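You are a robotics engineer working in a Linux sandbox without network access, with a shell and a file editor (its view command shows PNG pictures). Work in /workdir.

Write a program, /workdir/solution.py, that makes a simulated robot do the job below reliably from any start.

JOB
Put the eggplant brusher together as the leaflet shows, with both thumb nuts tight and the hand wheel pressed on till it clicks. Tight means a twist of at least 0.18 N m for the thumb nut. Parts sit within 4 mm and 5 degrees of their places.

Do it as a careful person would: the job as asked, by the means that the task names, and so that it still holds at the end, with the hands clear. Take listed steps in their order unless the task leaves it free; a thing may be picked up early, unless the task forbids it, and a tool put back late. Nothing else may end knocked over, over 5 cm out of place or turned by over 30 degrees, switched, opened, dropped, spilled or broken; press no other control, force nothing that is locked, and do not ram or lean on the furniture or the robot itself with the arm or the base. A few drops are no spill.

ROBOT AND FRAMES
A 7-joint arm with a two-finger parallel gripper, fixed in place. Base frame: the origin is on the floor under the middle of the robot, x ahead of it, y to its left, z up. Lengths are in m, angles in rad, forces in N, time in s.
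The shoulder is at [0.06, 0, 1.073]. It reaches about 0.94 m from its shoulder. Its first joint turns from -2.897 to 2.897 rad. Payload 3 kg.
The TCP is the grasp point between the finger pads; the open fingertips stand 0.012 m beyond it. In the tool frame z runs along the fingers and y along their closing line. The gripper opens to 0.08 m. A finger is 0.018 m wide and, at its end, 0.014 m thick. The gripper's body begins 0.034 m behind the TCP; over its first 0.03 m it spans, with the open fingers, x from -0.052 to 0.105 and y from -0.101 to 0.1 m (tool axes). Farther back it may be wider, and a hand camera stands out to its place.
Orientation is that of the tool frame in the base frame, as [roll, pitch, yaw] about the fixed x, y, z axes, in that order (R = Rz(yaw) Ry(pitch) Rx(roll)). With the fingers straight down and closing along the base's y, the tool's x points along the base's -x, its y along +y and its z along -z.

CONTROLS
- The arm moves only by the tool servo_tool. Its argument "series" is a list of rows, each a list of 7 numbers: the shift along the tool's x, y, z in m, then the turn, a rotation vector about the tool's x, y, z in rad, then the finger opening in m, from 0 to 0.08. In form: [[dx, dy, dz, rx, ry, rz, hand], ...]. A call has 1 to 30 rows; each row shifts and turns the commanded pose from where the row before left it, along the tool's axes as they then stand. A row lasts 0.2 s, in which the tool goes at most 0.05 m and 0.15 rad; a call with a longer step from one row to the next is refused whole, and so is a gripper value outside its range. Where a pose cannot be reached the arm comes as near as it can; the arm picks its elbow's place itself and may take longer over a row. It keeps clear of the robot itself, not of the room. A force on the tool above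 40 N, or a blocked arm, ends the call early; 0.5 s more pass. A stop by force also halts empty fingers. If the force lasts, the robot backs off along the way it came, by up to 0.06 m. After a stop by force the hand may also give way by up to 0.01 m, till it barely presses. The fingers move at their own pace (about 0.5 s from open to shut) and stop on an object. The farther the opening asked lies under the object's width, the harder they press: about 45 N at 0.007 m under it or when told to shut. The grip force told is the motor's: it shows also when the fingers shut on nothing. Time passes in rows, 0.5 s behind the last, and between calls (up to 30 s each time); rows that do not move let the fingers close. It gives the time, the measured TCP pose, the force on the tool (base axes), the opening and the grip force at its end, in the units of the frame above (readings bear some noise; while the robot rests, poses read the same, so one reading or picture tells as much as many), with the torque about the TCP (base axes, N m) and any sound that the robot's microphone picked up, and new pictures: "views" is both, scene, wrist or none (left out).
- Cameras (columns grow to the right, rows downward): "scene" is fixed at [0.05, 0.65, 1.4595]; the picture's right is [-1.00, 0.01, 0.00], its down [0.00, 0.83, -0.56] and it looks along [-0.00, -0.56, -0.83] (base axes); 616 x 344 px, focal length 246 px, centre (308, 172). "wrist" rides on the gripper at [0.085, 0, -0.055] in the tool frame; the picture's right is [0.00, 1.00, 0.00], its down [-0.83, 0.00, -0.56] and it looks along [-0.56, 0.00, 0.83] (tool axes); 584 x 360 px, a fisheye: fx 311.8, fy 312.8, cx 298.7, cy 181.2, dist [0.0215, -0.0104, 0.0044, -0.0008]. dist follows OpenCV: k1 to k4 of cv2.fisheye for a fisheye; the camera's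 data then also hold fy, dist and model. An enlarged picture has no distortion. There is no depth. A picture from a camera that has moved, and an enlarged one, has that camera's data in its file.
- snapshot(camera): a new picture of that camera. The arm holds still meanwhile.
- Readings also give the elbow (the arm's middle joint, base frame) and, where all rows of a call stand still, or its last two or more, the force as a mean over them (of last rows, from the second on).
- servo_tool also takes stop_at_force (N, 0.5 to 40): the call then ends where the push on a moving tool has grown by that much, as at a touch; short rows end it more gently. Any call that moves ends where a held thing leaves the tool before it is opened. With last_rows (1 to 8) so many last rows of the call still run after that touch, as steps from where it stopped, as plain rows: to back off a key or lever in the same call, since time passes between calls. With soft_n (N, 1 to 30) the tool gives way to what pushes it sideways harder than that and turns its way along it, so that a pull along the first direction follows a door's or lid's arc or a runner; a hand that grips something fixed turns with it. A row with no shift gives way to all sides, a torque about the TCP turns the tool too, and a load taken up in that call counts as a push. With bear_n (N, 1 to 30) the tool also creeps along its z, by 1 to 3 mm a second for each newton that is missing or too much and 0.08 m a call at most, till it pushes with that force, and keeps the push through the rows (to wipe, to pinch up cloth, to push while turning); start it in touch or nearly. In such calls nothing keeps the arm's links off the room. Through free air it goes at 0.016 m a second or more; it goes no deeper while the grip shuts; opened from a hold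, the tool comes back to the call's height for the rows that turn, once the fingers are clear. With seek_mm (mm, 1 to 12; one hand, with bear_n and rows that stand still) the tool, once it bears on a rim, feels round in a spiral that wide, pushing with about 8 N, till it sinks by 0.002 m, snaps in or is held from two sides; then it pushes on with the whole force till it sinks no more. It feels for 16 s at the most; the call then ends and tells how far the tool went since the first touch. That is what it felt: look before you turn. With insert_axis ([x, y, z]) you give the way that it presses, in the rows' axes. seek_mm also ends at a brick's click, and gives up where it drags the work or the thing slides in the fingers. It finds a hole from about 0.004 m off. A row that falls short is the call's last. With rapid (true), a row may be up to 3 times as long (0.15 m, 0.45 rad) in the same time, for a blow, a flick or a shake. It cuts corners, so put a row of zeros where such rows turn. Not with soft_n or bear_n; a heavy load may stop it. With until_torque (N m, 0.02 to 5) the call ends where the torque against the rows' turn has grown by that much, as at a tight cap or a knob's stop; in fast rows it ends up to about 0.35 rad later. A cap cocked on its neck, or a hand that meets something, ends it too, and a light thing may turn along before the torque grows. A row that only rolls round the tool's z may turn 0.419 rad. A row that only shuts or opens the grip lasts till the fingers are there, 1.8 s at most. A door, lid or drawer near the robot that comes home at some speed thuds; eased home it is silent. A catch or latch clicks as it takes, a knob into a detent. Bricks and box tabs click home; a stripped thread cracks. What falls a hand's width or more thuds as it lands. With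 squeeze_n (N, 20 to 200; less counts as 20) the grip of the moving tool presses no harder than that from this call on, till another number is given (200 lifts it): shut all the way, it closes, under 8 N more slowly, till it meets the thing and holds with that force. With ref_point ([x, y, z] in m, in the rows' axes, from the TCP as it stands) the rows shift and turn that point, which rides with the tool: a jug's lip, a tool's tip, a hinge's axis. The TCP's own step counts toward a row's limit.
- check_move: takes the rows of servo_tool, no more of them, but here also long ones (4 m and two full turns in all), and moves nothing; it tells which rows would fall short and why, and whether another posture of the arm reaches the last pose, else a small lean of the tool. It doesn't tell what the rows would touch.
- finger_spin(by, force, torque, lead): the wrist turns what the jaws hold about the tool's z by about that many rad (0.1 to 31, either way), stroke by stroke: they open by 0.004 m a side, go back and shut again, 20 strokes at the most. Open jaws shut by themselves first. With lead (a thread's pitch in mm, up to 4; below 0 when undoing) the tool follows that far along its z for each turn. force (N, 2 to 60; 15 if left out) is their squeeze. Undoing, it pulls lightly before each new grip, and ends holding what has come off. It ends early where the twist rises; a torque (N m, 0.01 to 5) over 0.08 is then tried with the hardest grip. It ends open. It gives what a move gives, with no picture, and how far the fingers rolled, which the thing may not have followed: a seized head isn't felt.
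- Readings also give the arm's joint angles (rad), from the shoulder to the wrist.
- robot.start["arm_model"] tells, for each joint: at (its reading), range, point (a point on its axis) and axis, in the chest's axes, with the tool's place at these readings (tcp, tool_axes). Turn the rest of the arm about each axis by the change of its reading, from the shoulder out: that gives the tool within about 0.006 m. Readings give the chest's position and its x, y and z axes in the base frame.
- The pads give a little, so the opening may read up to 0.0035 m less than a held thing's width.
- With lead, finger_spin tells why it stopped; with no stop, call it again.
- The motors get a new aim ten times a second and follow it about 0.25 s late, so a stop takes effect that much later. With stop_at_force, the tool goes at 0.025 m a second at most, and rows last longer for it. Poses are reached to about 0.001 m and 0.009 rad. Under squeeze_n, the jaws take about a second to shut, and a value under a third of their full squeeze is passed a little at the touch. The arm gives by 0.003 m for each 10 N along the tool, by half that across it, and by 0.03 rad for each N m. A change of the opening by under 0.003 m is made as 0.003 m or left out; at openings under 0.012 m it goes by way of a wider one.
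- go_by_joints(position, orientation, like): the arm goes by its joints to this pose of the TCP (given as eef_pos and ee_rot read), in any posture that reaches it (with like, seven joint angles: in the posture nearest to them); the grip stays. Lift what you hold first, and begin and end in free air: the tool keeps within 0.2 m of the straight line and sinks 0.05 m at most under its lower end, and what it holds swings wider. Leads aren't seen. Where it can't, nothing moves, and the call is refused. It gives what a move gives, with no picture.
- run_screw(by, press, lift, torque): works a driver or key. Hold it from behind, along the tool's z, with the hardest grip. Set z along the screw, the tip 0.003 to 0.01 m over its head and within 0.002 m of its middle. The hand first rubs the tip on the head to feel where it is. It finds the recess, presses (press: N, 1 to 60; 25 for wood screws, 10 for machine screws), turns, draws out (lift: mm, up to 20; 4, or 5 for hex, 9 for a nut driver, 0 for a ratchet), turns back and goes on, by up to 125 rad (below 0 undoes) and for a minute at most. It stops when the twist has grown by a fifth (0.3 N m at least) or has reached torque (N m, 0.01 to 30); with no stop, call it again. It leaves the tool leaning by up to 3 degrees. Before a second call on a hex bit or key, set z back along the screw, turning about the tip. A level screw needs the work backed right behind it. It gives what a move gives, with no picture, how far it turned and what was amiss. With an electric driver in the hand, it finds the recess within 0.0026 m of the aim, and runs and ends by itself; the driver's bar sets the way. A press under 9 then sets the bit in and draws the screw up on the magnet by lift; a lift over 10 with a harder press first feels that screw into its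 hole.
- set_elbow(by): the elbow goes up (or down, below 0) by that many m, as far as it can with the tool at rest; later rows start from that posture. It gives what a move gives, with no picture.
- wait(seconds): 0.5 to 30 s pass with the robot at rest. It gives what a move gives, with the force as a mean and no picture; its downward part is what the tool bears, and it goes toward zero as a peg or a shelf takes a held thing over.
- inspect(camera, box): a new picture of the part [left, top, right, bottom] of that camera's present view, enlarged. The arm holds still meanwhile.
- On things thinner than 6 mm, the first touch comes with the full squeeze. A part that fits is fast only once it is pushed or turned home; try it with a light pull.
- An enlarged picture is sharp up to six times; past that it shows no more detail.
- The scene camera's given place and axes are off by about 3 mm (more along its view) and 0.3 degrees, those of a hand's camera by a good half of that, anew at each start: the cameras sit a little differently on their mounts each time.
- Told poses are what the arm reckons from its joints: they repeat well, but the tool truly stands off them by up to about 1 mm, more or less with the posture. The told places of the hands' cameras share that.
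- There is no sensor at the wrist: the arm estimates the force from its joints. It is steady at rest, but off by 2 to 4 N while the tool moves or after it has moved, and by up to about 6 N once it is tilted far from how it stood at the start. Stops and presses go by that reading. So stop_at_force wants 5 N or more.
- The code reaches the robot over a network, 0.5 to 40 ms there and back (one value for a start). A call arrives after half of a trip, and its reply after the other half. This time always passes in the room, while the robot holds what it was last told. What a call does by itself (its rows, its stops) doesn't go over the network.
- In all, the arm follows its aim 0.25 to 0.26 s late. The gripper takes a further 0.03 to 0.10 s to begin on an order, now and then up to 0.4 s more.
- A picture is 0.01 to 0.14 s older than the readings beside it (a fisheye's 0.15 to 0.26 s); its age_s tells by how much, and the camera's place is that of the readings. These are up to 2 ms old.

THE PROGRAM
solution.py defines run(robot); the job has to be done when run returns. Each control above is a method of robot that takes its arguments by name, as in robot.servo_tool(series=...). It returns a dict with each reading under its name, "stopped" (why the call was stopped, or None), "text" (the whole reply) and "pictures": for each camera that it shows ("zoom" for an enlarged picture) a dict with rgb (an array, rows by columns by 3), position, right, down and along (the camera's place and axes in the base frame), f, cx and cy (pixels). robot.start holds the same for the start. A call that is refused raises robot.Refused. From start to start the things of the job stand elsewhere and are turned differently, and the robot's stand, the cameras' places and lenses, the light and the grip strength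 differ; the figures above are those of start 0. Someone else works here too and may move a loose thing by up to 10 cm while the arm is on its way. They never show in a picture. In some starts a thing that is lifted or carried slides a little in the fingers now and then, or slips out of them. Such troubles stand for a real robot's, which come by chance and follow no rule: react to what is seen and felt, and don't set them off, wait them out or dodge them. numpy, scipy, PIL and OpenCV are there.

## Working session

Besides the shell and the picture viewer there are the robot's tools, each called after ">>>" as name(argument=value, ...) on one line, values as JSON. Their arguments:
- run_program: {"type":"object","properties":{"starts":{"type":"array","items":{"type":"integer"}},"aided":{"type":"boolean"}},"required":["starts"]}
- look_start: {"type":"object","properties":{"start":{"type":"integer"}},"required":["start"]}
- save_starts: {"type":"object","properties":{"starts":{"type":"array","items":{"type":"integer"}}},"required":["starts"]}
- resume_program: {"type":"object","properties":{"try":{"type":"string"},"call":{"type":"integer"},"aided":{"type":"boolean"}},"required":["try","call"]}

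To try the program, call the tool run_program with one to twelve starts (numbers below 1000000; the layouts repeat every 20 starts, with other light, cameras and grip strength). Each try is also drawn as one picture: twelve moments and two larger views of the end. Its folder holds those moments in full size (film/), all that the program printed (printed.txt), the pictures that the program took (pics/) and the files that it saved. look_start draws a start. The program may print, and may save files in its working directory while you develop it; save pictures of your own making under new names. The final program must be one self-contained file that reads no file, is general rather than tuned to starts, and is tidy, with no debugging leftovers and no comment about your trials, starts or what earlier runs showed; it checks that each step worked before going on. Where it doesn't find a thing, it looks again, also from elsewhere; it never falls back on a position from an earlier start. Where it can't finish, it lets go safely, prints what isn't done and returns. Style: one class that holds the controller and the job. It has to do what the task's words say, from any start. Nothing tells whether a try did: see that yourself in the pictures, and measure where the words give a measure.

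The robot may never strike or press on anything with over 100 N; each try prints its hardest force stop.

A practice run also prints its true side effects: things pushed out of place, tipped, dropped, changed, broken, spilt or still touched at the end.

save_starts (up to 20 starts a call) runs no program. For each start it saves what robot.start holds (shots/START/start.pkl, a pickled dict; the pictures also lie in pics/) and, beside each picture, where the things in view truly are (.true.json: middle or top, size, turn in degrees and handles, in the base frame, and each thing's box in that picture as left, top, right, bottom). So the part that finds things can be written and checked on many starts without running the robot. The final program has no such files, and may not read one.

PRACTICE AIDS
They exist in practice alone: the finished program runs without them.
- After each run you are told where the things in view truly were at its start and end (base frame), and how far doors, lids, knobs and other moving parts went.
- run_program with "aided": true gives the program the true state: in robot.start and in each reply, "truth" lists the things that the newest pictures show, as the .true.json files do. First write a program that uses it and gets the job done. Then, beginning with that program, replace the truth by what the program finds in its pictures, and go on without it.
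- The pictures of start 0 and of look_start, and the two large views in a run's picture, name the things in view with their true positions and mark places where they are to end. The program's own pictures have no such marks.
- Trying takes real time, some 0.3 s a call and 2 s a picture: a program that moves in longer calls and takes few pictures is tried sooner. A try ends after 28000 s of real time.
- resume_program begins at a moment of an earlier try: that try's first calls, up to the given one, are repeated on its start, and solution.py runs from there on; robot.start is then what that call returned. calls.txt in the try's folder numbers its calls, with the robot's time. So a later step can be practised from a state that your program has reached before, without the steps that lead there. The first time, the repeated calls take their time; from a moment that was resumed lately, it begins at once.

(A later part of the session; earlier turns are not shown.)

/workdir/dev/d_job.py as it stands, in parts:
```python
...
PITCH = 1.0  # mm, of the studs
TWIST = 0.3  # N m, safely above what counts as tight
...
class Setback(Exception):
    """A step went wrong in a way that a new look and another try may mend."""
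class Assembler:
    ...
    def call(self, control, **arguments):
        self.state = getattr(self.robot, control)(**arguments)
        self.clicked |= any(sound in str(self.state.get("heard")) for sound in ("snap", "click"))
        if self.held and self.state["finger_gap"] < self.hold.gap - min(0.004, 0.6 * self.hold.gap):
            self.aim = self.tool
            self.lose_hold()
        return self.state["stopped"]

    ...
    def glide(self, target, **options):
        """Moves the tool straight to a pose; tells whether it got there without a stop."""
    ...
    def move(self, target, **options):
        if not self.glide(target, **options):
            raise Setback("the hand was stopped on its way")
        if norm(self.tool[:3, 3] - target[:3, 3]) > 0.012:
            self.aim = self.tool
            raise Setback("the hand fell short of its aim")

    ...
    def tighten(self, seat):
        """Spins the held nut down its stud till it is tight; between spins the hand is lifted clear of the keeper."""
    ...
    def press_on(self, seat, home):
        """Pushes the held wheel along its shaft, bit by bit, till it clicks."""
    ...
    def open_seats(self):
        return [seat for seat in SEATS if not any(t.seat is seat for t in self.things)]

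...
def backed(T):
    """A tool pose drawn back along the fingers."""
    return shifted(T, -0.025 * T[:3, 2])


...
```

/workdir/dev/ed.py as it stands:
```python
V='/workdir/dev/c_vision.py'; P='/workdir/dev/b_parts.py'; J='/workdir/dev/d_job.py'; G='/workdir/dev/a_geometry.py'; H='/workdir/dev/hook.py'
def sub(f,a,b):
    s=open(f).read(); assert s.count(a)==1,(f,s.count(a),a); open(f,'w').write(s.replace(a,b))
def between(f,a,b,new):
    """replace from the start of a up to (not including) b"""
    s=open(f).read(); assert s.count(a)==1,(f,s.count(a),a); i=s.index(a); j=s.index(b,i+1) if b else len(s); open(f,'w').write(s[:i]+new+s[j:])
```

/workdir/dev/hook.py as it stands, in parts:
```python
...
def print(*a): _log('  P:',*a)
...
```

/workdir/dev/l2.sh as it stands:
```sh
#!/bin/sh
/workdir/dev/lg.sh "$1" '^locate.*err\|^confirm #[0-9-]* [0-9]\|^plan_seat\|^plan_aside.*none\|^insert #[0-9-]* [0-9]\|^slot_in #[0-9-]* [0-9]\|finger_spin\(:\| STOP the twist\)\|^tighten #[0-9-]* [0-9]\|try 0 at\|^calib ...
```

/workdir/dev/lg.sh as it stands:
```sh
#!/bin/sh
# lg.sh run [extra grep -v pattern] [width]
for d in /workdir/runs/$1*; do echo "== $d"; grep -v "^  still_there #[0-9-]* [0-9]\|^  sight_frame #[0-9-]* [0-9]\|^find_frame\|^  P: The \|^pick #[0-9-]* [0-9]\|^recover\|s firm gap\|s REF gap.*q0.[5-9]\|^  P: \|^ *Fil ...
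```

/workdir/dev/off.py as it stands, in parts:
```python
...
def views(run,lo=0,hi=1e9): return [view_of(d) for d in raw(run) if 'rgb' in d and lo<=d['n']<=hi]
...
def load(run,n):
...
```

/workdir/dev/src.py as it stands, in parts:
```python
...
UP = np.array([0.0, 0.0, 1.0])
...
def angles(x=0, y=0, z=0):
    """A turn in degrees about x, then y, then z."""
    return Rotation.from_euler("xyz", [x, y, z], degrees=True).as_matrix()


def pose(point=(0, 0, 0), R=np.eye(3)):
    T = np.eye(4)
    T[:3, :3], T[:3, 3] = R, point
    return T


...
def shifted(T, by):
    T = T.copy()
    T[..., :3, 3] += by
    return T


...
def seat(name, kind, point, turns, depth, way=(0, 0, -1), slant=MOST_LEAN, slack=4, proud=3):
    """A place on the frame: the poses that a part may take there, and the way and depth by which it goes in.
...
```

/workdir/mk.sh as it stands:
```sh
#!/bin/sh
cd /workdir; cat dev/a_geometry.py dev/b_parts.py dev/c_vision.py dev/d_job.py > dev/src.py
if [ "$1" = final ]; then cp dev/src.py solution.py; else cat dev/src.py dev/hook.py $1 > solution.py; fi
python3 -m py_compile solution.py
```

>>> run_program(starts=[432,437], aided=true)

```text
start 432: the program ran to its end; ended at 937 s after 418 calls; force stops 0; side effects: none; picture: runs/066_start432/film.png
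truly, at the start (base frame, m): brusher frame middle [0.709, 0.395, 0.791], turned -43.0 degrees; dirt pan middle [0.835, 0.253, 0.751], turned 45.0 degrees; drive brush middle [0.481, 0.563, 0.769], turned -57.0 degrees; short brush middle [0.505, 0.498, 0.769], turned -57.0 degrees; bearing keeper middle [0.529, 0.25, 0.758], turned 22.0 degrees; bearing keeper middle [0.416, 0.371, 0.75], turned -85.0 degrees; splash guard middle [0.639, 0.212, 0.79], turned -42.0 degrees; thumb nut middle [0.498, 0.345, 0.752], turned -133.0 degrees; thumb nut middle [0.693, 0.235, 0.748], turned -116.0 degrees; hand wheel middle [0.696, 0.114, 0.775], turned -132.0 degrees; fittings board middle [0.602, 0.204, 0.752], turned -42.0 degrees
truly, at the end (base frame, m): brusher frame middle [0.708, 0.394, 0.791], turned -43.0 degrees; dirt pan middle [0.708, 0.394, 0.761], turned -43.0 degrees; drive brush middle [0.698, 0.363, 0.801], turned -133.0 degrees; short brush middle [0.727, 0.415, 0.801], turned -133.0 degrees; bearing keeper middle [0.645, 0.454, 0.817], turned 137.0 degrees; bearing keeper middle [0.772, 0.334, 0.817], turned 137.0 degrees; splash guard middle [0.749, 0.438, 0.812], turned 137.0 degrees; thumb nut middle [0.771, 0.334, 0.835], turned -51.0 degrees; thumb nut middle [0.645, 0.454, 0.835], turned 47.0 degrees; hand wheel middle [0.772, 0.293, 0.801], turned 47.0 degrees; brusher leaflet middle [0.816, 0.626, 0.873], turned -36.0 degrees; roller rest middle [0.486, 0.527, 0.747], turned -57.0 degrees; fittings board middle [0.602, 0.204, 0.752], turned -42.0 degrees; light switch rocker middle [1.111, 0.564, 1.243], turned to 7.0 degrees (shut -7.0, open 7.0)
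truly, parts that move: brown mailer right inner wall turns from 90 (shut) to 0 (open) degrees: -0 at the start, -0 to -0 on the way, -0 at the end; brown mailer right wall top turns from 90 (shut) to 0 (open) degrees: -0 at the start, -0 to -0 on the way, -0 at the end; brown mailer right back ear turns from 90 (shut) to 0 (open) degrees: 0 at the start, 0 to 0 on the way, 0 at the end; light switch rocker turns from -7 (shut) to 7 (open) degrees: 7 at the start, 7 to 7 on the way, 7 at the end

start 437: the program ran to its end; ended at 904 s after 422 calls; force stops 0; side effects: none; picture: runs/066_start437/film.png
truly, at the start (base frame, m): brusher frame middle [0.537, 0.549, 0.791], turned -43.0 degrees; dirt pan middle [0.707, 0.447, 0.751], turned -37.0 degrees; drive brush middle [0.349, 0.729, 0.769], turned -49.0 degrees; short brush middle [0.381, 0.667, 0.769], turned -49.0 degrees; bearing keeper middle [0.291, 0.544, 0.75], turned 23.0 degrees; bearing keeper middle [0.398, 0.473, 0.758], turned 44.0 degrees; splash guard middle [0.496, 0.382, 0.79], turned -46.0 degrees; thumb nut middle [0.333, 0.368, 0.748], turned -72.0 degrees; thumb nut middle [0.607, 0.389, 0.748], turned -116.0 degrees; hand wheel middle [0.547, 0.28, 0.775], turned -136.0 degrees; fittings board middle [0.459, 0.376, 0.752], turned -46.0 degrees
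truly, at the end (base frame, m): brusher frame middle [0.537, 0.549, 0.791], turned -44.0 degrees; dirt pan middle [0.537, 0.549, 0.761], turned 136.0 degrees; drive brush middle [0.527, 0.517, 0.801], turned -134.0 degrees; short brush middle [0.556, 0.57, 0.801], turned 46.0 degrees; bearing keeper middle [0.6, 0.489, 0.817], turned 141.0 degrees; bearing keeper middle [0.474, 0.609, 0.817], turned 135.0 degrees; splash guard middle [0.578, 0.593, 0.812], turned 136.0 degrees; thumb nut middle [0.6, 0.489, 0.836], turned 88.0 degrees; thumb nut middle [0.474, 0.609, 0.835], turned 46.0 degrees; hand wheel middle [0.6, 0.447, 0.801], turned -134.0 degrees; brusher leaflet middle [0.682, 0.707, 0.873], turned -45.0 degrees; roller rest middle [0.359, 0.692, 0.747], turned -49.0 degrees; fittings board middle [0.459, 0.376, 0.752], turned -46.0 degrees; seed packet middle [0.276, 0.777, 0.749], turned -48.0 degrees
truly, parts that move: brown mailer right inner wall turns from 90 (shut) to 0 (open) degrees: -0 at the start, -0 to -0 on the way, -0 at the end; brown mailer right wall top turns from 90 (shut) to 0 (open) degrees: -0 at the start, -0 to -0 on the way, -0 at the end; brown mailer right back ear turns from 90 (shut) to 0 (open) degrees: 0 at the start, 0 to 0 on the way, 0 at the end
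```

```bash
cd /workdir && export OMP_NUM_THREADS=1 && sed -n '/right keeper try 0/,/left thumb nut try 0/p' runs/066_start437/log.txt | grep -v "^plan_seat" | cut -c1-200; python3 - <<'E'
import pickle,numpy as np
last=None
for x in pickle.load(open('/workdir/runs/066_start437/views.pkl','rb')):
    if not x.get('truth'): continue
    s=[(t['centre'],t['yaw'],t['tilt']) for n in('bearing keeper','thumb nut') for t in x['truth'].get(n,[]) if t['centre'][2]>.8 and t['centre'][0]>.55]
    if s!=last: print(x['n'],s)
    last=s
E
dev/l2.sh 066_start432
```

```text
--- right keeper try 0 at #153
locate #153-160 1.6s keeper tilt 0.0 z -0.0 err [-0.8 -0.   0.7] d35
  still_there #163-165 0.1s [0.6 0.4 -0.2 | 0.0 0.0 -0.6]q0.79 f0.67 seen 1.00 d36
  check_hold #168-170 0.3s REF gap 17.1 [-0.9 -0.6 1.9 | 0.1 -0.1 0.2] q0.96 d37
  sight_frame #174-174 0.1s [-0.6 -0.2 0.0 | -0.0 0.0 0.0]q0.89 f0.88 seen 0.73 d38
  check_hold #174-176 0.3s firm gap 17.1 [0.1 0.0 0.1 | -0.0 0.2 -0.1] q0.95 d39
  check_hold #178-180 0.2s firm gap 17.1 [-0.2 0.3 -0.4 | -0.0 -0.0 -0.0] q0.92 d40
insert #181-182 0.0s short 1.6 force [-2.5, -0.4, 2.6]
  sight_frame #192-192 0.1s [0.7 -0.2 -0.0 | -0.0 0.0 -0.0]q0.81 f0.88 seen 1.16 d41
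confirm #185-192 0.6s right keeper [0.6 0.2 -0.5 | 0.2 0.5 -0.4] q0.91 f0.84 seen 1.81 d43
  P: The right keeper is in place.
--- left keeper try 0 at #192
locate #192-199 1.8s keeper tilt 0.0 z 8.0 err [-1.   0.3  0.7] d45
plan_aside #199-199 3.2s keeper none
plan_drag #199-199 2.2s way [-16. -12.   0.] lean 0 cost -42
  still_there #202-204 0.1s [-0.2 0.3 -0.1 | 0.0 -0.1 0.0]q0.78 f0.82 seen 0.96 d46
drag #199-210 0.2s 
locate #210-217 1.8s keeper tilt 0.0 z 8.0 err [-0.5 -0.3  0.7] d48
  still_there #220-222 0.1s [1.1 0.4 -0.2 | 0.0 0.0 0.0]q0.86 f0.78 seen 0.93 d49
  check_hold #225-227 0.6s REF gap 17.1 [-1.0 -0.5 1.6 | 0.0 0.1 0.0] q0.80 d50
  sight_frame #231-231 0.1s [-0.1 0.5 0.0 | 0.0 -0.0 0.2]q0.91 f0.81 seen 0.69 d51
  check_hold #231-233 0.3s firm gap 17.1 [0.1 0.2 -0.1 | -0.0 -0.1 0.0] q0.94 d52
  check_hold #235-237 0.3s firm gap 17.1 [0.2 0.1 0.2 | 0.0 -0.0 -0.0] q0.91 d53
insert #238-239 0.0s short 1.4 force [-3.4, -2.9, 8.8]
  sight_frame #249-249 0.1s [0.5 -0.2 0.0 | 0.0 -0.0 -0.1]q0.79 f0.85 seen 1.22 d54
confirm #242-249 0.5s left keeper [0.1 0.8 -0.3 | 0.0 -0.5 0.1] q0.90 f0.76 seen 1.40 d56
  P: The left keeper is in place.
--- right thumb nut try 0 at #249
locate #249-256 2.0s nut tilt 0.0 z -0.0 err [-0.5  0.   0.7] d58
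  still_there #259-261 0.1s [0.3 0.7 -0.2 | -0.0 -0.0 -0.0]q0.70 f0.77 seen 1.00 d59
  check_hold #264-266 0.2s REF gap 24.3 [-1.6 -0.5 1.6 | 0.2 -0.5 0.0] q1.00 d60
  sight_frame #270-270 0.1s [-0.9 -0.7 -0.0 | 0.0 0.0 0.2]q0.82 f0.15 seen 0.12 d61
  check_hold #270-272 0.2s firm gap 24.3 [-0.0 0.3 0.1 | -0.1 -0.2 -0.0] q0.93 d62
  check_hold #274-276 0.2s firm gap 24.3 [-0.2 -0.1 -0.1 | 0.0 -0.1 -0.0] q0.99 d63
insert #277-278 0.0s short 6.5 force [-1.0, -0.7, 1.8]
   #279 finger_spin: fingers rolled: 16.057 / strokes: 6 / j [ 0.94  0.84 -0.26  1.42  0.24  0.9   1.9 ] z 0.8454 gap 38.8
   #280 finger_spin STOP the twist at the wrist rose to the torque asked for
   #280 finger_spin: fingers rolled: 15.237 / strokes: 7 / j [ 0.74  0.83  0.    1.42 -0.    0.89  0.97] z 0.8401 gap 39.1
tighten #278-281 0.1s 
  sight_frame #289-289 0.2s [1.8 0.8 0.0 | 0.0 0.0 -0.7]q0.63 f0.85 seen 1.29 d64
confirm #281-289 0.7s right thumb nut [0.2 0.0 0.7 | 0.4 -0.5 -0.0] q0.90 f0.90 seen 1.90 d66
  P: The right thumb nut is in place.
--- left thumb nut try 0 at #289
3 []
174 [([0.6, 0.489, 0.876], 136.0, 0)]
180 [([0.599, 0.489, 0.852], 136.0, 0)]
189 [([0.599, 0.49, 0.817], 136.0, 0)]
270 [([0.599, 0.49, 0.817], 136.0, 0), ([0.601, 0.487, 0.885], 103.0, 0)]
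276 [([0.599, 0.49, 0.817], 136.0, 0), ([0.6, 0.488, 0.859], 103.0, 0)]
286 [([0.6, 0.488, 0.817], 141.0, 0), ([0.6, 0.488, 0.836], 87.0, 0)]
330 [([0.6, 0.489, 0.817], 141.0, 0), ([0.6, 0.489, 0.836], 88.0, 0)]
== /workdir/runs/066_start432
 check_hold #170-172 SLID gap 17.0 [-0.2 0.1 2.7 | -0.1 -1.0 -0.4] q0.96 d39
plan_aside #227-227 nut cost 26 lean 10/15 at [ 2. 1. 19.] margin 12.0/8.0
plan_drag #275-275 way [ 40. -29. 0.] lean 0 cost -11
 check_hold #301-303 REF gap 24.4 [-1.4 -0.7 1.2 | 0.0 -0.6 0.0] q1.00 d70
 check_hold #391-393 SLID gap 5.0 [-2.1 0.1 1.4 | 0.2 1.8 0.5] q0.86 d92
calls 418 cpu 76
```

```bash
cd /workdir && python3 - <<'E'
exec(open('dev/ed.py').read())
between(J,'    def tighten(','    def press_on(','''    def tighten(self, seat):
        """Spins the held nut down till it is tight, in short bouts that keep the fingertips off the keeper."""
        nut, self.held = self.held, None
        nut.T = self.tool @ self.hold.T
        height = (self.frame.T @ seat.poses[0])[2, 3] + 0.02
        for _ in range(16):
            stopped = self.call("finger_spin", by=8, lead=PITCH, torque=TWIST)
            self.aim, self.opening = self.tool, self.state["finger_gap"]
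            tight = "rose to the torque" in str(stopped) and self.aim[2, 3] > height - 0.005
            if not tight:
                self.glide(shifted(self.aim, (height - self.aim[2, 3]) * UP))
            if self.arm["range"][6][1] - self.state["joint angles"][6] < 0.15:
                self.glide(self.aim @ pose(R=angles(z=-90)))
            if tight:
                break
        self.move(backed(self.aim), step=0.005)
        if not tight:
            raise Setback(f"the {seat.name} does not come tight")

''')
E
ls runs/066_start437/*.pkl; cat rs.sh; cat dev/x_spin.py | head -30; cat > dev/x_nuts.py <<'E'

class _Done(BaseException): pass
_fp2=Assembler.fit_part
def _fp3(s):
    if s.open_seats[0].name=='hand wheel': raise _Done()
    return _fp2(s)
Assembler.fit_part=_fp3
_run=run
def run(robot):
    try: _run(robot)
    except _Done: pass
E
./rs.sh 066_start437 249 dev/x_nuts.py
```

```text
runs/066_start437/state_114.pkl
runs/066_start437/state_153.pkl
runs/066_start437/state_192.pkl
runs/066_start437/state_249.pkl
runs/066_start437/state_289.pkl
runs/066_start437/state_333.pkl
runs/066_start437/state_35.pkl
runs/066_start437/state_373.pkl
runs/066_start437/state_75.pkl
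runs/066_start437/views.pkl
#!/bin/sh
# rs.sh run call [extra]
cd /workdir; ./mk.sh $3; echo "
RESUME='$(ls -d /workdir/runs/$1* | head -1)/state_$2.pkl'" >> solution.py

def _tighten(self, seat):
    nut, self.held = self.held, None
    _log('start j',np.round(self.state['joint angles'],2))
    for _ in range(7):
        stopped = self.call("finger_spin", by=31, lead=PITCH, torque=TWIST)
        self.aim, self.opening = self.tool, self.state["finger_gap"]
        if 'torque' in str(stopped): break
        if stopped:
            self.glide(self.aim @ pose(R=angles(z=-90))); _log('rolled',np.round(self.state['joint angles'],2))
    raise SystemError
Assembler.tighten=_tighten
```

>>> resume_program(try="066_start437", call=249, aided=true)

```text
start 437: the program ran to its end; ended at 847 s after 96 calls; force stops 0; side effects: none; picture: runs/067_start437/film.png
truly, at the start (base frame, m): brusher frame middle [0.537, 0.549, 0.791], turned -43.0 degrees; dirt pan middle [0.707, 0.447, 0.751], turned -37.0 degrees; drive brush middle [0.349, 0.729, 0.769], turned -49.0 degrees; short brush middle [0.381, 0.667, 0.769], turned -49.0 degrees; bearing keeper middle [0.291, 0.544, 0.75], turned 23.0 degrees; bearing keeper middle [0.398, 0.473, 0.758], turned 44.0 degrees; splash guard middle [0.496, 0.382, 0.79], turned -46.0 degrees; thumb nut middle [0.333, 0.368, 0.748], turned -72.0 degrees; thumb nut middle [0.607, 0.389, 0.748], turned -116.0 degrees; hand wheel middle [0.547, 0.28, 0.775], turned -136.0 degrees; fittings board middle [0.459, 0.376, 0.752], turned -46.0 degrees
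truly, at the end (base frame, m): brusher frame middle [0.536, 0.549, 0.791], turned -44.0 degrees; dirt pan middle [0.536, 0.55, 0.761], turned 136.0 degrees; drive brush middle [0.528, 0.516, 0.801], turned -134.0 degrees; short brush middle [0.556, 0.57, 0.801], turned 46.0 degrees; bearing keeper middle [0.599, 0.489, 0.817], turned 136.0 degrees; bearing keeper middle [0.473, 0.608, 0.817], turned 136.0 degrees; splash guard middle [0.496, 0.382, 0.79], turned -46.0 degrees; thumb nut middle [0.599, 0.489, 0.835], turned 90.0 degrees; thumb nut middle [0.473, 0.609, 0.835], turned 44.0 degrees; hand wheel middle [0.547, 0.28, 0.775], turned -136.0 degrees; brusher leaflet middle [0.682, 0.707, 0.873], turned -45.0 degrees; fittings board middle [0.459, 0.376, 0.752], turned -46.0 degrees; roller rest middle [0.359, 0.692, 0.747], turned -49.0 degrees; seed packet middle [0.276, 0.777, 0.749], turned -48.0 degrees; seed packet middle [0.185, 0.685, 0.749], turned -41.0 degrees
```

```bash
cd /workdir; grep finger_spin runs/067_start437/log.txt | cut -c1-260; cat mk.sh; wc -l dev/[a-d]_*.py
```

```text
   #279 finger_spin: fingers rolled: 7.994 / strokes: 4 / j [ 0.78  0.82 -0.05  1.43  0.05  0.88  0.4 ] z 0.8476 gap 39.5
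   #281 finger_spin: fingers rolled: 7.994 / strokes: 5 / j [ 0.5   0.85  0.3   1.43 -0.29  0.9  -0.84] z 0.8438 gap 38.8
   #283 finger_spin: fingers rolled: 7.994 / strokes: 4 / j [ 0.72  0.82  0.03  1.44 -0.02  0.87  0.74] z 0.8450 gap 38.8
   #285 finger_spin: fingers rolled: 7.994 / strokes: 4 / j [ 0.51  0.84  0.3   1.44 -0.29  0.88 -0.52] z 0.8443 gap 38.8
   #287 finger_spin STOP the twist at the wrist rose to the torque asked for
   #287 finger_spin: fingers rolled: 5.341 / strokes: 4 / j [ 0.76  0.82 -0.03  1.44  0.02  0.87  1.17] z 0.8452 gap 38.8
   #328 finger_spin: fingers rolled: 7.994 / strokes: 4 / j [ 1.08  0.86 -0.14  1.36  0.13  0.94  1.48] z 0.8468 gap 41.0
   #330 finger_spin: fingers rolled: 7.994 / strokes: 4 / j [ 0.84  0.86  0.18  1.36 -0.17  0.93  0.2 ] z 0.8443 gap 41.0
   #332 finger_spin: fingers rolled: 7.994 / strokes: 4 / j [ 1.05  0.86 -0.11  1.36  0.1   0.93  1.79] z 0.8452 gap 40.7
   #334 finger_spin: fingers rolled: 7.994 / strokes: 4 / j [ 0.87  0.87  0.15  1.35 -0.16  0.94  0.51] z 0.8436 gap 38.8
   #336 finger_spin STOP the twist at the wrist rose to the torque asked for
   #336 finger_spin: fingers rolled: 5.463 / strokes: 5 / j [ 0.7   0.91  0.38  1.34 -0.38  0.99 -0.71] z 0.8448 gap 39.1
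#!/bin/sh
cd /workdir; cat dev/a_geometry.py dev/b_parts.py dev/c_vision.py dev/d_job.py > dev/src.py
if [ "$1" = final ]; then cp dev/src.py solution.py; else cat dev/src.py dev/hook.py $1 > solution.py; fi
python3 -m py_compile solution.py
   171 dev/a_geometry.py
   211 dev/b_parts.py
   472 dev/c_vision.py
  1309 dev/d_job.py
  2163 total
```

```bash
cd /workdir; cat dev/d_job.py
```

```text
# ---------------------------------------------------------------- the controller and the job

USUAL_BENCH = 0.74  # only where the search begins; the height is then measured
TRAVEL = 0.15  # the hand and its load cross the bench this high
ELBOW_BEND = 0.74  # the elbow is never asked to stretch straighter than this
ELBOW_SWING = 0.6  # nor to swing farther to the side
RESERVE = 0.004  # reach kept in hand, since a part never sits in the fingers quite as planned
TRIES = 10
MOST_MOVES = 20  # how often one part may be moved about on the bench
PITCH = 1.0  # mm, of the studs
TWIST = 0.3  # N m, safely above what counts as tight
LIFTS = np.arange(0, 0.08, 0.015)[:, None] * UP
FRAME_DRAG = 0.095  # the radius at which the bench's friction acts on the frame


class Setback(Exception):
    """A step went wrong in a way that a new look and another try may mend."""


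class Assembler:
    def __init__(self, robot):
        self.robot = robot
        self.state = robot.start
        self.aim = self.tool
        self.opening = min(self.state["finger_gap"], 0.08)
        self.arm = robot.start["arm_model"]
        self.chest = np.array(robot.start["chest position"])
        self.shoulder = self.chest + self.arm["point"][1]
        self.lens = robot.start["pictures"]["wrist"]
        axes = np.array([self.lens["right"], self.lens["down"], self.lens["along"]]).T
        self.camera = inv(self.tool) @ pose(self.lens["position"], turn(turn_vector(axes)))
        self.facing = np.degrees(np.arctan2(*(self.tool[:3, 3] - self.shoulder)[1::-1]))
        self.mount = np.eye(4)
        self.gains = None
        self.bench = USUAL_BENCH
        self.centre = None  # where the frame stood at first, in the midst of the kit
        self.station = None  # where the robot last left the frame
        self.outline = None
        self.things = [Bag(name=name, kind=PARTS[name], T=None, seat=None, home=None, dropped=False, trail=[],
                           missed=[], reserve=RESERVE) for name in KIT]
        self.frame, self.guard, self.board = self.things[:3]
        self.leaflet = Bag(name="leaflet", kind=LEAFLET, T=None)
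        self.fixtures = []
        self.area = None
        self.tries = 0
        self.held = None
        self.hold = None
        self.clicked = False

    # ------------------------------------------------------------ moving the arm

    @property
    def tool(self):
        return pose(self.state["eef_pos"], Rotation.from_euler("xyz", self.state["ee_rot"]).as_matrix())

    def call(self, control, **arguments):
        self.state = getattr(self.robot, control)(**arguments)
        self.clicked |= any(sound in str(self.state.get("heard")) for sound in ("snap", "click"))
        if self.held and self.state["finger_gap"] < self.hold.gap - min(0.004, 0.6 * self.hold.gap):
            self.aim = self.tool
            self.lose_hold()
        return self.state["stopped"]

    def lose_hold(self):
        thing, self.held = self.held, None
        thing.T, thing.dropped = None, True
        raise Setback(f"the {thing.name} slipped out of the fingers")

    def follow(self, targets, step=0.04, **options):
        """Moves the tool straight from pose to pose; tells why it stopped, if it did."""
        path = []
        for start, target in zip([self.aim, *targets], targets):
            way, swing = target[:3, 3] - start[:3, 3], turn_vector(start[:3, :3].T @ target[:3, :3])
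            count = int(max(norm(way) / step, norm(swing) / 0.13)) + 1
            path += [blend(start, target, (i + 1) / count) for i in range(count)]
        for first in range(0, len(path), 30):
            rows = []
            for T in path[first:first + 30]:
                change = inv(self.aim) @ T
                row = np.round(np.r_[change[:3, 3], turn_vector(change[:3, :3])], 4)
                self.aim = self.aim @ pose(row[:3], turn(row[3:]))
                rows.append(row.tolist() + [self.opening])
            stopped = self.call("servo_tool", series=rows, **options)
            if stopped:
                self.aim = self.tool
                return stopped
        return None

    def glide(self, target, **options):
        """Moves the tool straight to a pose; tells whether it got there without a stop."""
        start = self.aim
        stopped = self.follow([target], **options)
        if stopped and "row's line" in stopped:
            way = target[:3, 3] - start[:3, 3]
            self.aim = blend(start, target, (self.tool[:3, 3] - start[:3, 3]) @ way / max(way @ way, 1e-9))
        return not stopped

    def move(self, target, **options):
        if not self.glide(target, **options):
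            raise Setback("the hand was stopped on its way")
        if norm(self.tool[:3, 3] - target[:3, 3]) > 0.012:
            self.aim = self.tool
            raise Setback("the hand fell short of its aim")

    def creep(self, target):
        """A move close to things, which ends at a touch."""
        self.move(target, step=0.005, stop_at_force=9)

    def settle(self):
        """Lets the arm come to rest in free air; if it stands off its aim, the next move makes up for that."""
        self.call("wait", seconds=0.5)
        if norm(self.tool[:3, 3] - self.aim[:3, 3]) > 0.8 * MM:
            self.aim = pose(self.tool[:3, 3], self.aim[:3, :3])
        if norm(turn_vector(self.tool[:3, :3].T @ self.aim[:3, :3])) > 0.012:
            self.aim = pose(self.aim[:3, 3], self.tool[:3, :3])

    def set_opening(self, opening):
        self.opening = float(np.clip(opening, 0, 0.08))
        for _ in range(2):
            self.call("servo_tool", series=[[0, 0, 0, 0, 0, 0, self.opening]] * 2)
            if abs(self.state["finger_gap"] - self.opening) < 0.003 or not opening and self.state["finger_force"] > 15:
                break

    def raised(self, poses, laden=True):
        """The poses lifted till the hand is at the travelling height, and if laden also what it holds."""
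        body = [(hand(0.08), np.eye(4))] + ([(self.held.kind.blocks, self.hold.T)] if self.held and laden else [])
        lowest = (poses[..., 2, :3] @ block_corners(gather(body)).reshape(-1, 3).T).min(-1) + poses[..., 2, 3]
        return shifted(poses, np.maximum(self.bench + TRAVEL - lowest, 0)[..., None] * UP)

    def climb(self, start):
        """The way from a pose up to the travelling height; at full stretch the arm draws in as it goes."""
        above = self.raised(start)
        if self.reaches(above[None])[0]:
            return [above]
        inward = unit((self.shoulder - start[:3, 3]) * (1, 1, 0))
        rungs = np.array([[shifted(blend(start, above, share), back * inward) for back in np.arange(0, 0.1, 0.006)]
                          for share in (0.25, 0.5, 0.75, 1)])
        fine = self.reaches(rungs.reshape(-1, 4, 4)).reshape(4, -1)
        return list(rungs[range(4), fine.argmax(1)])

    def rise(self):
        """Up to the travelling height; an arm that falls short of it changes its posture."""
        if self.raised(self.aim)[2, 3] > self.aim[2, 3] + 0.003:
            for T in self.climb(self.aim):
                if not self.glide(T):
                    raise Setback("the hand was stopped on its way up")
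            if self.tool[2, 3] < self.aim[2, 3] - 0.012:
                self.swing_to(self.aim)

    def swing_to(self, target):
        joints, _ = self.postures(target[None])
        try:
            stopped = self.call("go_by_joints", position=target[:3, 3].tolist(), like=joints[0].tolist(),
                                orientation=Rotation.from_matrix(target[:3, :3]).as_euler("xyz").tolist())
            self.aim = self.tool
        except self.robot.Refused:
            stopped = not self.glide(target)
        if stopped:
            raise Setback("the arm was stopped on its way across")

    def travel(self, target):
        """Up, across by the joints, and down to a pose."""
        self.rise()
        *below, above = self.climb(target)
        self.swing_to(above)
        if above[2, 3] > target[2, 3] + 0.002:
            for T in below[::-1] + [target]:
                self.move(T)

    def carry(self, target):
        """Takes the held thing straight across till it hovers over a pose, no higher than the things below call for."""
        joints, goal = np.array(self.state["joint angles"]), self.postures(target[None])[0][0]
        way = target[:3, 3] - self.aim[:3, 3]
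        shares = np.linspace(0, 1, 3 + int(max(norm(way) / 0.015, np.abs(goal - joints).max() / 0.12)))[:, None]
        path = self.kinematics(joints + shares * (goal - joints))[0]
        path[:, :3, 3] = self.aim[:3, 3] + shares * (way + 0.025 * UP)
        path[0], path[-1] = self.aim, shifted(target, 0.025 * UP)
        around = self.obstacles(path[:, :3, 3])
        lifts = np.zeros(len(path))
        for lift in np.arange(0, 0.2, 0.01):
            poses = shifted(path, lift * UP)
            lifts[(clearance(poses, hand(self.hold.gap), around) < 0.012)
                  | (clearance(poses @ self.hold.T, self.held.kind.blocks, around) < 0.012)] = lift + 0.01
        lifts = np.minimum(np.maximum.accumulate(np.r_[lifts[1:], 0].clip(lifts)),
                           np.maximum.accumulate(np.r_[0, lifts[:-1]].clip(lifts)[::-1])[::-1])
        path = shifted(path, lifts[:, None] * UP)
        if not self.reaches(path).all() or self.follow(path):
            self.travel(path[-1])

    def kinematics(self, joints):
        """Tool poses for rows of joint angles, with the joints' axes and points."""
        T = np.tile(pose(self.chest), (len(joints), 1, 1))
        axes, points = [], []
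        for i in range(7):
            axis, point = unit(np.array(self.arm["axis"][i])), np.array(self.arm["point"][i])
            axes.append(T[:, :3, :3] @ axis)
            points.append(T[:, :3, :3] @ point + T[:, :3, 3])
            step = np.tile(np.eye(4), (len(joints), 1, 1))
            step[:, :3, :3] = turn((joints[:, i, None] - self.arm["at"][i]) * axis)
            step[:, :3, 3] = point - step[:, :3, :3] @ point
            T = T @ step
        return T @ pose(self.arm["tcp"], np.array(self.arm["tool_axes"]).T), np.stack(axes, 1), np.stack(points, 1)

    def postures(self, poses):
        """Joint angles with the elbow up for some poses, and which of the poses they reach."""
        low, high = (np.array(self.arm["range"]) + (0.1, -0.1)).T
        low[3] = ELBOW_BEND
        wrist = poses[:, :3, 3] - 0.2 * poses[:, :3, 2] - self.shoulder
        joints = np.tile([0.0, 0.3, 0.0, 1.8, 0.0, 1.0, 0.0], (len(poses), 1))
        joints[:, 0] = np.arctan2(wrist[:, 1], wrist[:, 0])
        middle = (low[6] + high[6]) / 2
        heading = np.arctan2(-poses[:, 0, 1], poses[:, 1, 1])
        joints[:, 6] = (joints[:, 0] - heading - middle + np.pi) % (2 * np.pi) - np.pi + middle
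        for _ in range(30):
            T, axes, points = self.kinematics(joints)
            swing = turn_vector(poses[:, :3, :3] @ T[:, :3, :3].swapaxes(1, 2))
            error = np.c_[poses[:, :3, 3] - T[:, :3, 3], 0.3 * swing]
            J = np.concatenate([np.cross(axes, T[:, None, :3, 3] - points), 0.3 * axes], 2)
            pull = J @ error[..., None]
            stuck = (joints <= low) & (pull[..., 0] < 0) | (joints >= high) & (pull[..., 0] > 0)
            damping = np.array([1, 1, 100, 1, 1, 1, 1]) * 1e-4 + stuck
            step = np.linalg.solve(J @ J.swapaxes(1, 2) + damping[:, None] * np.eye(7), pull)[..., 0]
            joints = np.clip(joints + step / np.maximum(np.abs(step).max(1, keepdims=True) / 0.4, 1), low, high)
        fine = (norm(error, axis=1) < MM) & (np.abs(joints[:, 2]) < ELBOW_SWING)
        deep = fine & (points[:, 5, 2] < self.bench + 0.17)
        if deep.any():
            wrists = np.array([pose(point) for point in points[deep, 5]])
            fine[deep] = clearance(wrists, WRIST, self.obstacles(points[deep, 5])) > 0
        return joints, fine

    def reaches(self, *paths):
        """For stacks of poses of equal length: where all of them can be reached."""
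        return self.postures(np.concatenate(paths))[1].reshape(len(paths), -1).all(0)

    # ------------------------------------------------------------ what stands where

    def others(self, *but):
        """The things whose places are known, with the seated ones where the frame now has them."""
        for thing in self.things:
            if thing.seat:
                thing.T = None if self.frame.T is None else self.frame.T @ thing.home
        return [t for t in self.things + self.fixtures + [self.leaflet]
                if t.T is not None and t is not self.held and not any(t is b for b in but)]

    def carried(self, thing):
        """A thing, with the parts that are seated on it."""
        return [thing] + [t for t in self.things if t.seat and thing is self.frame]

    def beside(self, thing):
        return self.others(*self.carried(thing))

    def obstacles(self, near, *but, dip=0):
        """The bench and the blocks within the hand's sweep of some points; dip: mm of room under the bench's edge."""
        bench = [(blocks([(-2000, 2000, -2000, 2000, -100, -dip)]), pose(self.bench * UP))]
        if dip:
            middle, (length, width), yaw = cv2.minAreaRect(self.outline * 1000)
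            top = blocks([(-length / 2 - 6, length / 2 + 6, -width / 2 - 6, width / 2 + 6, -100, 0)])
            bench.append((top, drawn(*middle, self.bench / MM, angles(z=yaw))))
        around = gather(bench + [(t.kind.blocks, t.T) for t in self.others(*but)])
        close = norm(around.centres[:, None] - np.atleast_2d(near), axis=2).min(1) - norm(around.halves, axis=1) < 0.25
        return Bag(centres=around.centres[close], halves=around.halves[close], axes=around.axes[close])

    def picture(self, point, half):
        """An enlarged picture from where the hand is, reaching about half a width round a point."""
        self.settle()
        x, y, z = apply(inv(self.tool @ self.camera), point)
        off_axis = np.arctan2(np.hypot(x, y), z) * unit(np.array([x, y]))
        pixel = self.lens["f"] * off_axis + (self.lens["cx"], self.lens["cy"])
        size = np.array(self.lens["rgb"].shape[1::-1])
        side = np.clip(self.lens["f"] * np.arctan2(half, norm([x, y, z])), 25, size[1] / 2)
        pixel = np.clip(pixel, side, size - side)
        reply = self.robot.inspect(camera="wrist", box=[int(v) for v in np.r_[pixel - side, pixel + side]])
        picture = reply["pictures"]["zoom"]
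        if self.gains is None:
            self.gains = white_balance(picture["rgb"])
        if self.gains is None:
            return None
        near = gather([(blocks(fingers(self.state["finger_gap"])), self.tool)])
        view = make_view(picture, self.gains, self.mount, near)
        self.mark_field(view)
        return view

    def mark_field(self, view):
        """Marks the part of a view where loose things can be: the bench before the leaflet."""
        pixels = np.stack(np.meshgrid(np.arange(0, view.shape[1], 4), np.arange(0, view.shape[0], 4)), -1)
< truncated lines 287-997 >
...)[:3, 3] * (1, 1, 0))
        self.move(backed(self.aim), step=0.005)
        self.rise()

    def shift_frame(self, _, plan):
        """Draws the frame over the bench by a wall; the arm gives under the pull, so it aims a little beyond."""
        self.reach_for(self.frame, plan)
        self.shut_on(self.frame, plan)
        start, goal = self.aim, plan.move @ self.aim
        self.glide(blend(start, goal, 1 + 0.004 / norm((goal - start)[:3, 3])), step=0.003)
        self.glide(self.tool)
        self.frame.T = self.station = plan.move @ self.frame.T
        self.set_opening(plan.width + plan.margin)
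        self.move(backed(self.aim), step=0.005)
        self.locate(self.frame)

    def tool_at(self, seat, home, out):
        """The tool's pose with the held thing so far out of its seat."""
        return self.frame.T @ shifted(home, -out * seat.way) @ inv(self.hold.T)

    def shortfall(self, seat, home):
        return (home[:3, 3] - (inv(self.frame.T) @ self.tool @ self.hold.T)[:3, 3]) @ seat.way

    def present(self, seat, home):
        """Brings the held thing just before its seat, in line with it."""
        out = seat.depth + 0.008
        self.carry(self.tool_at(seat, home, out))
        before = self.frame.T
        views = [self.picture(apply(before, home[:3, 3] * (0.7, 0.5, 0) + 0.06 * UP), 0.12)]
        if not self.sight_frame(views):
            views = self.look(apply(before, self.frame.kind.corners), 0.24, 0.42, 61, 2, but=self.carried(self.frame))
            if not self.sight_frame(views):
                self.frame.T = None
                raise Setback("the frame is not where it was")
            self.carry(self.tool_at(seat, home, out))
        if norm((self.frame.T - before)[:3, 3]) > 0.008:
            raise Setback("the frame has been moved")
        if self.held.name == "nut":
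            self.check_keeper(views, home)
        self.check_hold()
        self.creep(pose(self.tool_at(seat, home, out)[:3, 3] * (1, 1, 0) + self.aim[2, 3] * UP,
                        self.tool_at(seat, home, out)[:3, :3]))
        self.creep(self.tool_at(seat, home, out))
        self.check_hold()
        self.creep(self.tool_at(seat, home, out - 0.004))

    def check_keeper(self, views, home):
        """The keeper that a nut is to clamp has to lie square still; if not, it counts as loose again."""
        keeper = min((t for t in self.others() if t.name == "keeper"), key=lambda t: norm((t.home - home)[:3, 3]))
        fit = self.remeasure(keeper, views, (1, 1, 0.3, 0.3, 0.3, 6))
        skew = min(attitude_gap(keeper.kind, fit.T, T) for T in self.frame.T @ keeper.seat.poses)
        if fit.quality < 0.4 or skew > 2.5:
            self.note_seat(keeper, None)
            raise Setback("a keeper has been knocked askew")

    def slot_in(self, seat, home):
        """Slides the held guard down its two slots; caught at one end, it swings in the fingers and is tried again."""
        seen = inv(self.hold.T) @ self.hold.seen
        for x, y in ((0, 0), (1.6, 0), (-1.6, 0), (0, 1.5), (0, -1.5), (3.2, 0), (-3.2, 0)):
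            line = home @ drawn(x - np.clip(seen[0, 3] / MM, -1, 1), y, 0)
            before = self.hold.T
            for out in (seat.depth + 0.003, seat.depth - 0.008, seat.depth - 0.016, -0.003):
                self.glide(self.tool_at(seat, line, out), step=0.002, stop_at_force=6)
                if out < seat.depth:
                    self.check_hold()
                    if (self.shortfall(seat, home) > max(out, 0) + seat.slack
                            or attitude_gap(seat.kind, before, self.hold.T) > 2.5):
                        break
            else:
                return
            self.draw_back(seat, home)
            if not self.held:
                break
        raise Setback(f"the {seat.name} does not go into its slots")

    def insert(self, seat, home):
        """Feeds the held thing in; where it catches it feels for the way, and failing that draws back."""
        self.glide(self.tool_at(seat, home, -0.003), step=0.002, stop_at_force=7)
        if self.shortfall(seat, home) > seat.slack:
            axis = self.aim[:3, :3].T @ self.frame.T[:3, :3] @ seat.way
            self.call("servo_tool", series=[[0, 0, 0, 0, 0, 0, 0]] * 3, bear_n=9, seek_mm=3, insert_axis=axis.tolist())
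            self.aim = self.tool
            self.glide(shifted(self.aim, self.aim[:3, :3] @ axis * (self.shortfall(seat, home) + 0.003)),
                       step=0.002, stop_at_force=7)
        if self.shortfall(seat, home) > seat.slack:
            self.draw_back(seat, home)
            raise Setback(f"the {seat.name} does not go in")

    def draw_back(self, seat, home):
        out = seat.depth + 0.008 - self.shortfall(seat, home)
        if not self.glide(shifted(self.aim, self.frame.T[:3, :3] @ seat.way * -out), step=0.003, stop_at_force=12):
            self.let_go(0.006)

    def tighten(self, seat):
        """Spins the held nut down till it is tight, in short bouts that keep the fingertips off the keeper."""
        nut, self.held = self.held, None
        nut.T = self.tool @ self.hold.T
        height = (self.frame.T @ seat.poses[0])[2, 3] + 0.02
        for _ in range(16):
            stopped = self.call("finger_spin", by=8, lead=PITCH, torque=TWIST)
            self.aim, self.opening = self.tool, self.state["finger_gap"]
            tight = "rose to the torque" in str(stopped) and self.aim[2, 3] > height - 0.005
            if not tight:
                self.glide(shifted(self.aim, (height - self.aim[2, 3]) * UP))
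            if self.arm["range"][6][1] - self.state["joint angles"][6] < 0.15:
                self.glide(self.aim @ pose(R=angles(z=-90)))
            if tight:
                break
        self.move(backed(self.aim), step=0.005)
        if not tight:
            raise Setback(f"the {seat.name} does not come tight")

    def press_on(self, seat, home):
        """Pushes the held wheel along its shaft, bit by bit, till it clicks."""
        way = self.frame.T[:3, :3] @ seat.way
        for _ in range(30):
            if self.clicked or self.shortfall(seat, home) < -0.006 or -way @ self.state["force"] > 35:
                break
            self.glide(shifted(self.aim, 0.001 * way))
        if not self.clicked:
            self.draw_back(seat, home)
            raise Setback(f"the {seat.name} does not click")
        self.glide(pose(self.tool[:3, 3], self.aim[:3, :3]))

    def confirm(self, thing, seat, home):
        """Looks at a part that has been put in; if it sits in its place, it belongs to the frame from now on."""
        kind = thing.kind
        thing.T = self.frame.T @ home
        views = self.look_at(thing, least=0.1)
        self.sight_frame(views)
        thing.T = goal = self.frame.T @ home
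        fit = self.remeasure(thing, views, (3, 3, 3, 3, 3, 3))
        thing.T, thing.dropped = fit.T, True
        off = (apply(goal, kind.middle) - apply(fit.T, kind.middle)) @ self.frame.T[:3, :3]
        square = attitude_gap(kind, fit.T, goal) < 4
        if fit.quality < 0.55 or not square or norm(off) > 0.003 or off @ seat.way > seat.proud:
            raise Setback(f"the {seat.name} does not sit in its place")
        self.note_seat(thing, seat)

    def note_seat(self, thing, seat):
        """Makes a part belong to the frame, also in how that looks, or with no seat counts it as loose again."""
        thing.seat, thing.home = seat, inv(self.frame.T) @ thing.T
        self.frame.kind = PARTS["frame"]
        for seated in self.carried(self.frame)[1:]:
            self.frame.kind = joined(self.frame.kind, seated.kind, seated.home)

    # ------------------------------------------------------------ the job

    def set_up(self):
        if self.station is None:
            wide = self.find_frame()
            self.calibrate()
            self.station, self.centre = self.frame.T, self.frame.T[:3, 3]
            self.chart(wide)
        kit = [t for t in self.things if t.name != "packet"]
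        self.survey(kit)
        self.area = hull(np.vstack([apply(t.T, t.kind.corners) for t in kit]))

    def take(self, seat):
        """Grips a part for a seat; one that can't be taken so as to go in is first moved into the open."""
        loose = [t for t in self.things if t.kind is seat.kind and not t.seat]
        if self.frame.T is None or any(t.T is None for t in loose):
            self.survey(loose)
        for _ in range(10):
            thing = min(loose, key=lambda t: self.urgency(t, seat)) if len(loose) > 1 else loose[0]
            self.locate(thing)
            _, action, plan = self.next_move(thing, seat)
            if not plan or action != self.fetch and len(thing.trail) > MOST_MOVES:
                break
            action(thing, plan)
            if self.held:
                return
        raise Setback(f"the {thing.name} can't be brought to lie so that it can be taken")

    def urgency(self, thing, seat):
        """Of two like parts the one that is in the way comes first, else the one that is easier to take."""
        if thing.T is None:
            return np.inf
        return self.next_move(thing, seat)[0] - 9000 * self.started(thing.T, seat) - 500 * thing.dropped

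    def started(self, T, seat):
        """Whether a part at a pose is already in line with its seat and part of the way in."""
        local = inv(self.frame.T) @ T
        return (off_line(seat, local) < 0.002 and (seat.poses[0] - local)[:3, 3] @ seat.way < seat.depth - 0.003
                and min(attitude_gap(seat.kind, local, home) for home in seat.poses) < 8)

    @property
    def open_seats(self):
        return [seat for seat in SEATS if not any(t.seat is seat for t in self.things)]

    def fit_part(self):
        """Puts in the next part that the leaflet calls for."""
        seat = self.open_seats[0]
        if self.held and (self.held.kind is not seat.kind or self.frame.T is None or self.hold.tries > 1
                          or not self.plan_seat(self.held, seat)):
            self.put_away()
        if not self.held:
            self.take(seat)
        thing, plan = self.held, self.plan_seat(self.held, seat)
        if not plan:
            thing.reserve += RESERVE
            raise Setback(f"the {thing.name} does not sit well in the fingers")
        home = seat.poses[plan.index]
        self.hold.tries += 1
        self.clicked = False
        if not self.started(self.tool @ self.hold.T, seat):
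            self.present(seat, home)
        if thing is self.guard:
            self.slot_in(seat, home)
        else:
            self.insert(seat, home)
        if thing.name == "wheel":
            self.press_on(seat, home)
        if thing.name == "nut":
            self.tighten(seat)
        else:
            self.let_go(plan.release)
        self.confirm(thing, seat, home)
        print(f"The {seat.name} is in place.")

    def put_away(self):
        """Frees the hand by putting back what it holds, or by laying it on the bench."""
        seat = next(seat for seat in self.open_seats if seat.kind is self.held.kind)
        plan = self.plan(self.held, self.hold.origin[None], np.zeros(1), 0.02 * UP) or self.plan_aside(self.held, seat)
        if not plan:
            raise Setback(f"there is no room to lay the {self.held.name} down")
        self.set_down(plan)

    def recover(self):
        """Gets the hand back into free air."""
        self.aim = self.tool
        if self.held:
            self.glide(shifted(self.aim, 0.02 * UP), step=0.005, stop_at_force=15)
            self.check_hold()
        else:
            if self.raised(self.aim)[2, 3] > self.aim[2, 3] + 0.05:
                self.glide(backed(self.aim), step=0.005)
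            self.rise()

    def persist(self, step):
        """Tries a step again and again; tells whether it worked."""
        for self.tries in range(TRIES):
            try:
                if self.tries:
                    self.recover()
                step()
                return True
            except (Setback, self.robot.Refused) as setback:
                print(setback)
        return False

    def clear_away(self):
        """Lays down what may still be held, in the end just where it is, and lifts the hand clear."""
        if self.held and self.tries < TRIES - 2:
            self.put_away()
        elif self.held:
            self.glide(shifted(self.aim, (self.bench - self.aim[2, 3]) * UP), step=0.005, stop_at_force=6)
            self.let_go(0.008)
        self.aim = self.tool
        self.rise()

    def assemble(self):
        going = self.persist(self.set_up)
        for _ in range(len(SEATS) + 4):  # with a few to spare for parts that are put in twice
            going = going and bool(self.open_seats) and self.persist(self.fit_part)
        self.persist(self.clear_away)
        undone = ", ".join(seat.name for seat in self.open_seats)
        print(f"Not done: {undone}" if undone else "The brusher is assembled.")


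def backed(T):
    """A tool pose drawn back along the fingers."""
    return shifted(T, -0.025 * T[:3, 2])


def fingertips_on(thing, leans):
    """Tool poses all round with the shut fingertips on top of a thing, leaning by pairs of angles."""
    top = np.r_[apply(thing.T, thing.kind.middle)[:2], apply(thing.T, thing.kind.corners)[:, 2].max()]
    poses = np.array([pose(top, angles(x, y, heading) @ DOWN) @ drawn(8 * np.sign(y), 13 * np.sign(x), -13)
                      for x, y in leans for heading in range(0, 360, 10)])
    for _ in range(4):
        gaps = clearance(poses, blocks(fingers(0)), gather([(thing.kind.blocks, thing.T)]))
        poses = shifted(poses, np.minimum(MM - gaps, 0)[:, None] * UP)
    return poses


def askew(grips, roll):
    """Grips on the guard, rolled round its top edge till one pad meets that edge and the other fingertip the face;
    with the gaps between the fingers."""
    depth = 0.085 - grips[..., 2, 3] - 0.012 * grips[..., 2, 2] + 0.009 * np.abs(grips[..., 2, 0])
    gaps = (depth * abs(np.sin(np.radians(roll))) + 0.005) / np.cos(np.radians(roll))
    edge, across = drawn(0, 2.5 * np.sign(roll), 85), np.array([0, -np.sign(roll), 0])
    return edge @ pose(R=angles(x=roll)) @ inv(edge) @ shifted(grips, (gaps[..., None] - 0.005) / 2 * across), gaps


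def levelled(kind, T):
    """The pose turned about the thing's middle into the nearest of the ways in which it lies flat."""
    if kind.axis is None:
        up = max(np.r_[T[:3, :3].T, -T[:3, :3].T], key=lambda v: v[2])
    else:
        axis = T[:3, kind.axis]
        up = axis * np.sign(axis[2]) if abs(axis[2]) > 0.7 else unit(UP - axis * axis[2])
    R = turn(unit(np.cross(up, UP)) * np.arccos(min(up[2], 1))) @ T[:3, :3]
    return pose(apply(T, kind.middle) - R @ kind.middle, R)


def crowding(room, least):
    """The cost of passing things this closely."""
    return np.where(room > least, np.maximum(0.004 - room, 0) * 8000, np.inf)


def run(robot):
    Assembler(robot).assemble()
```

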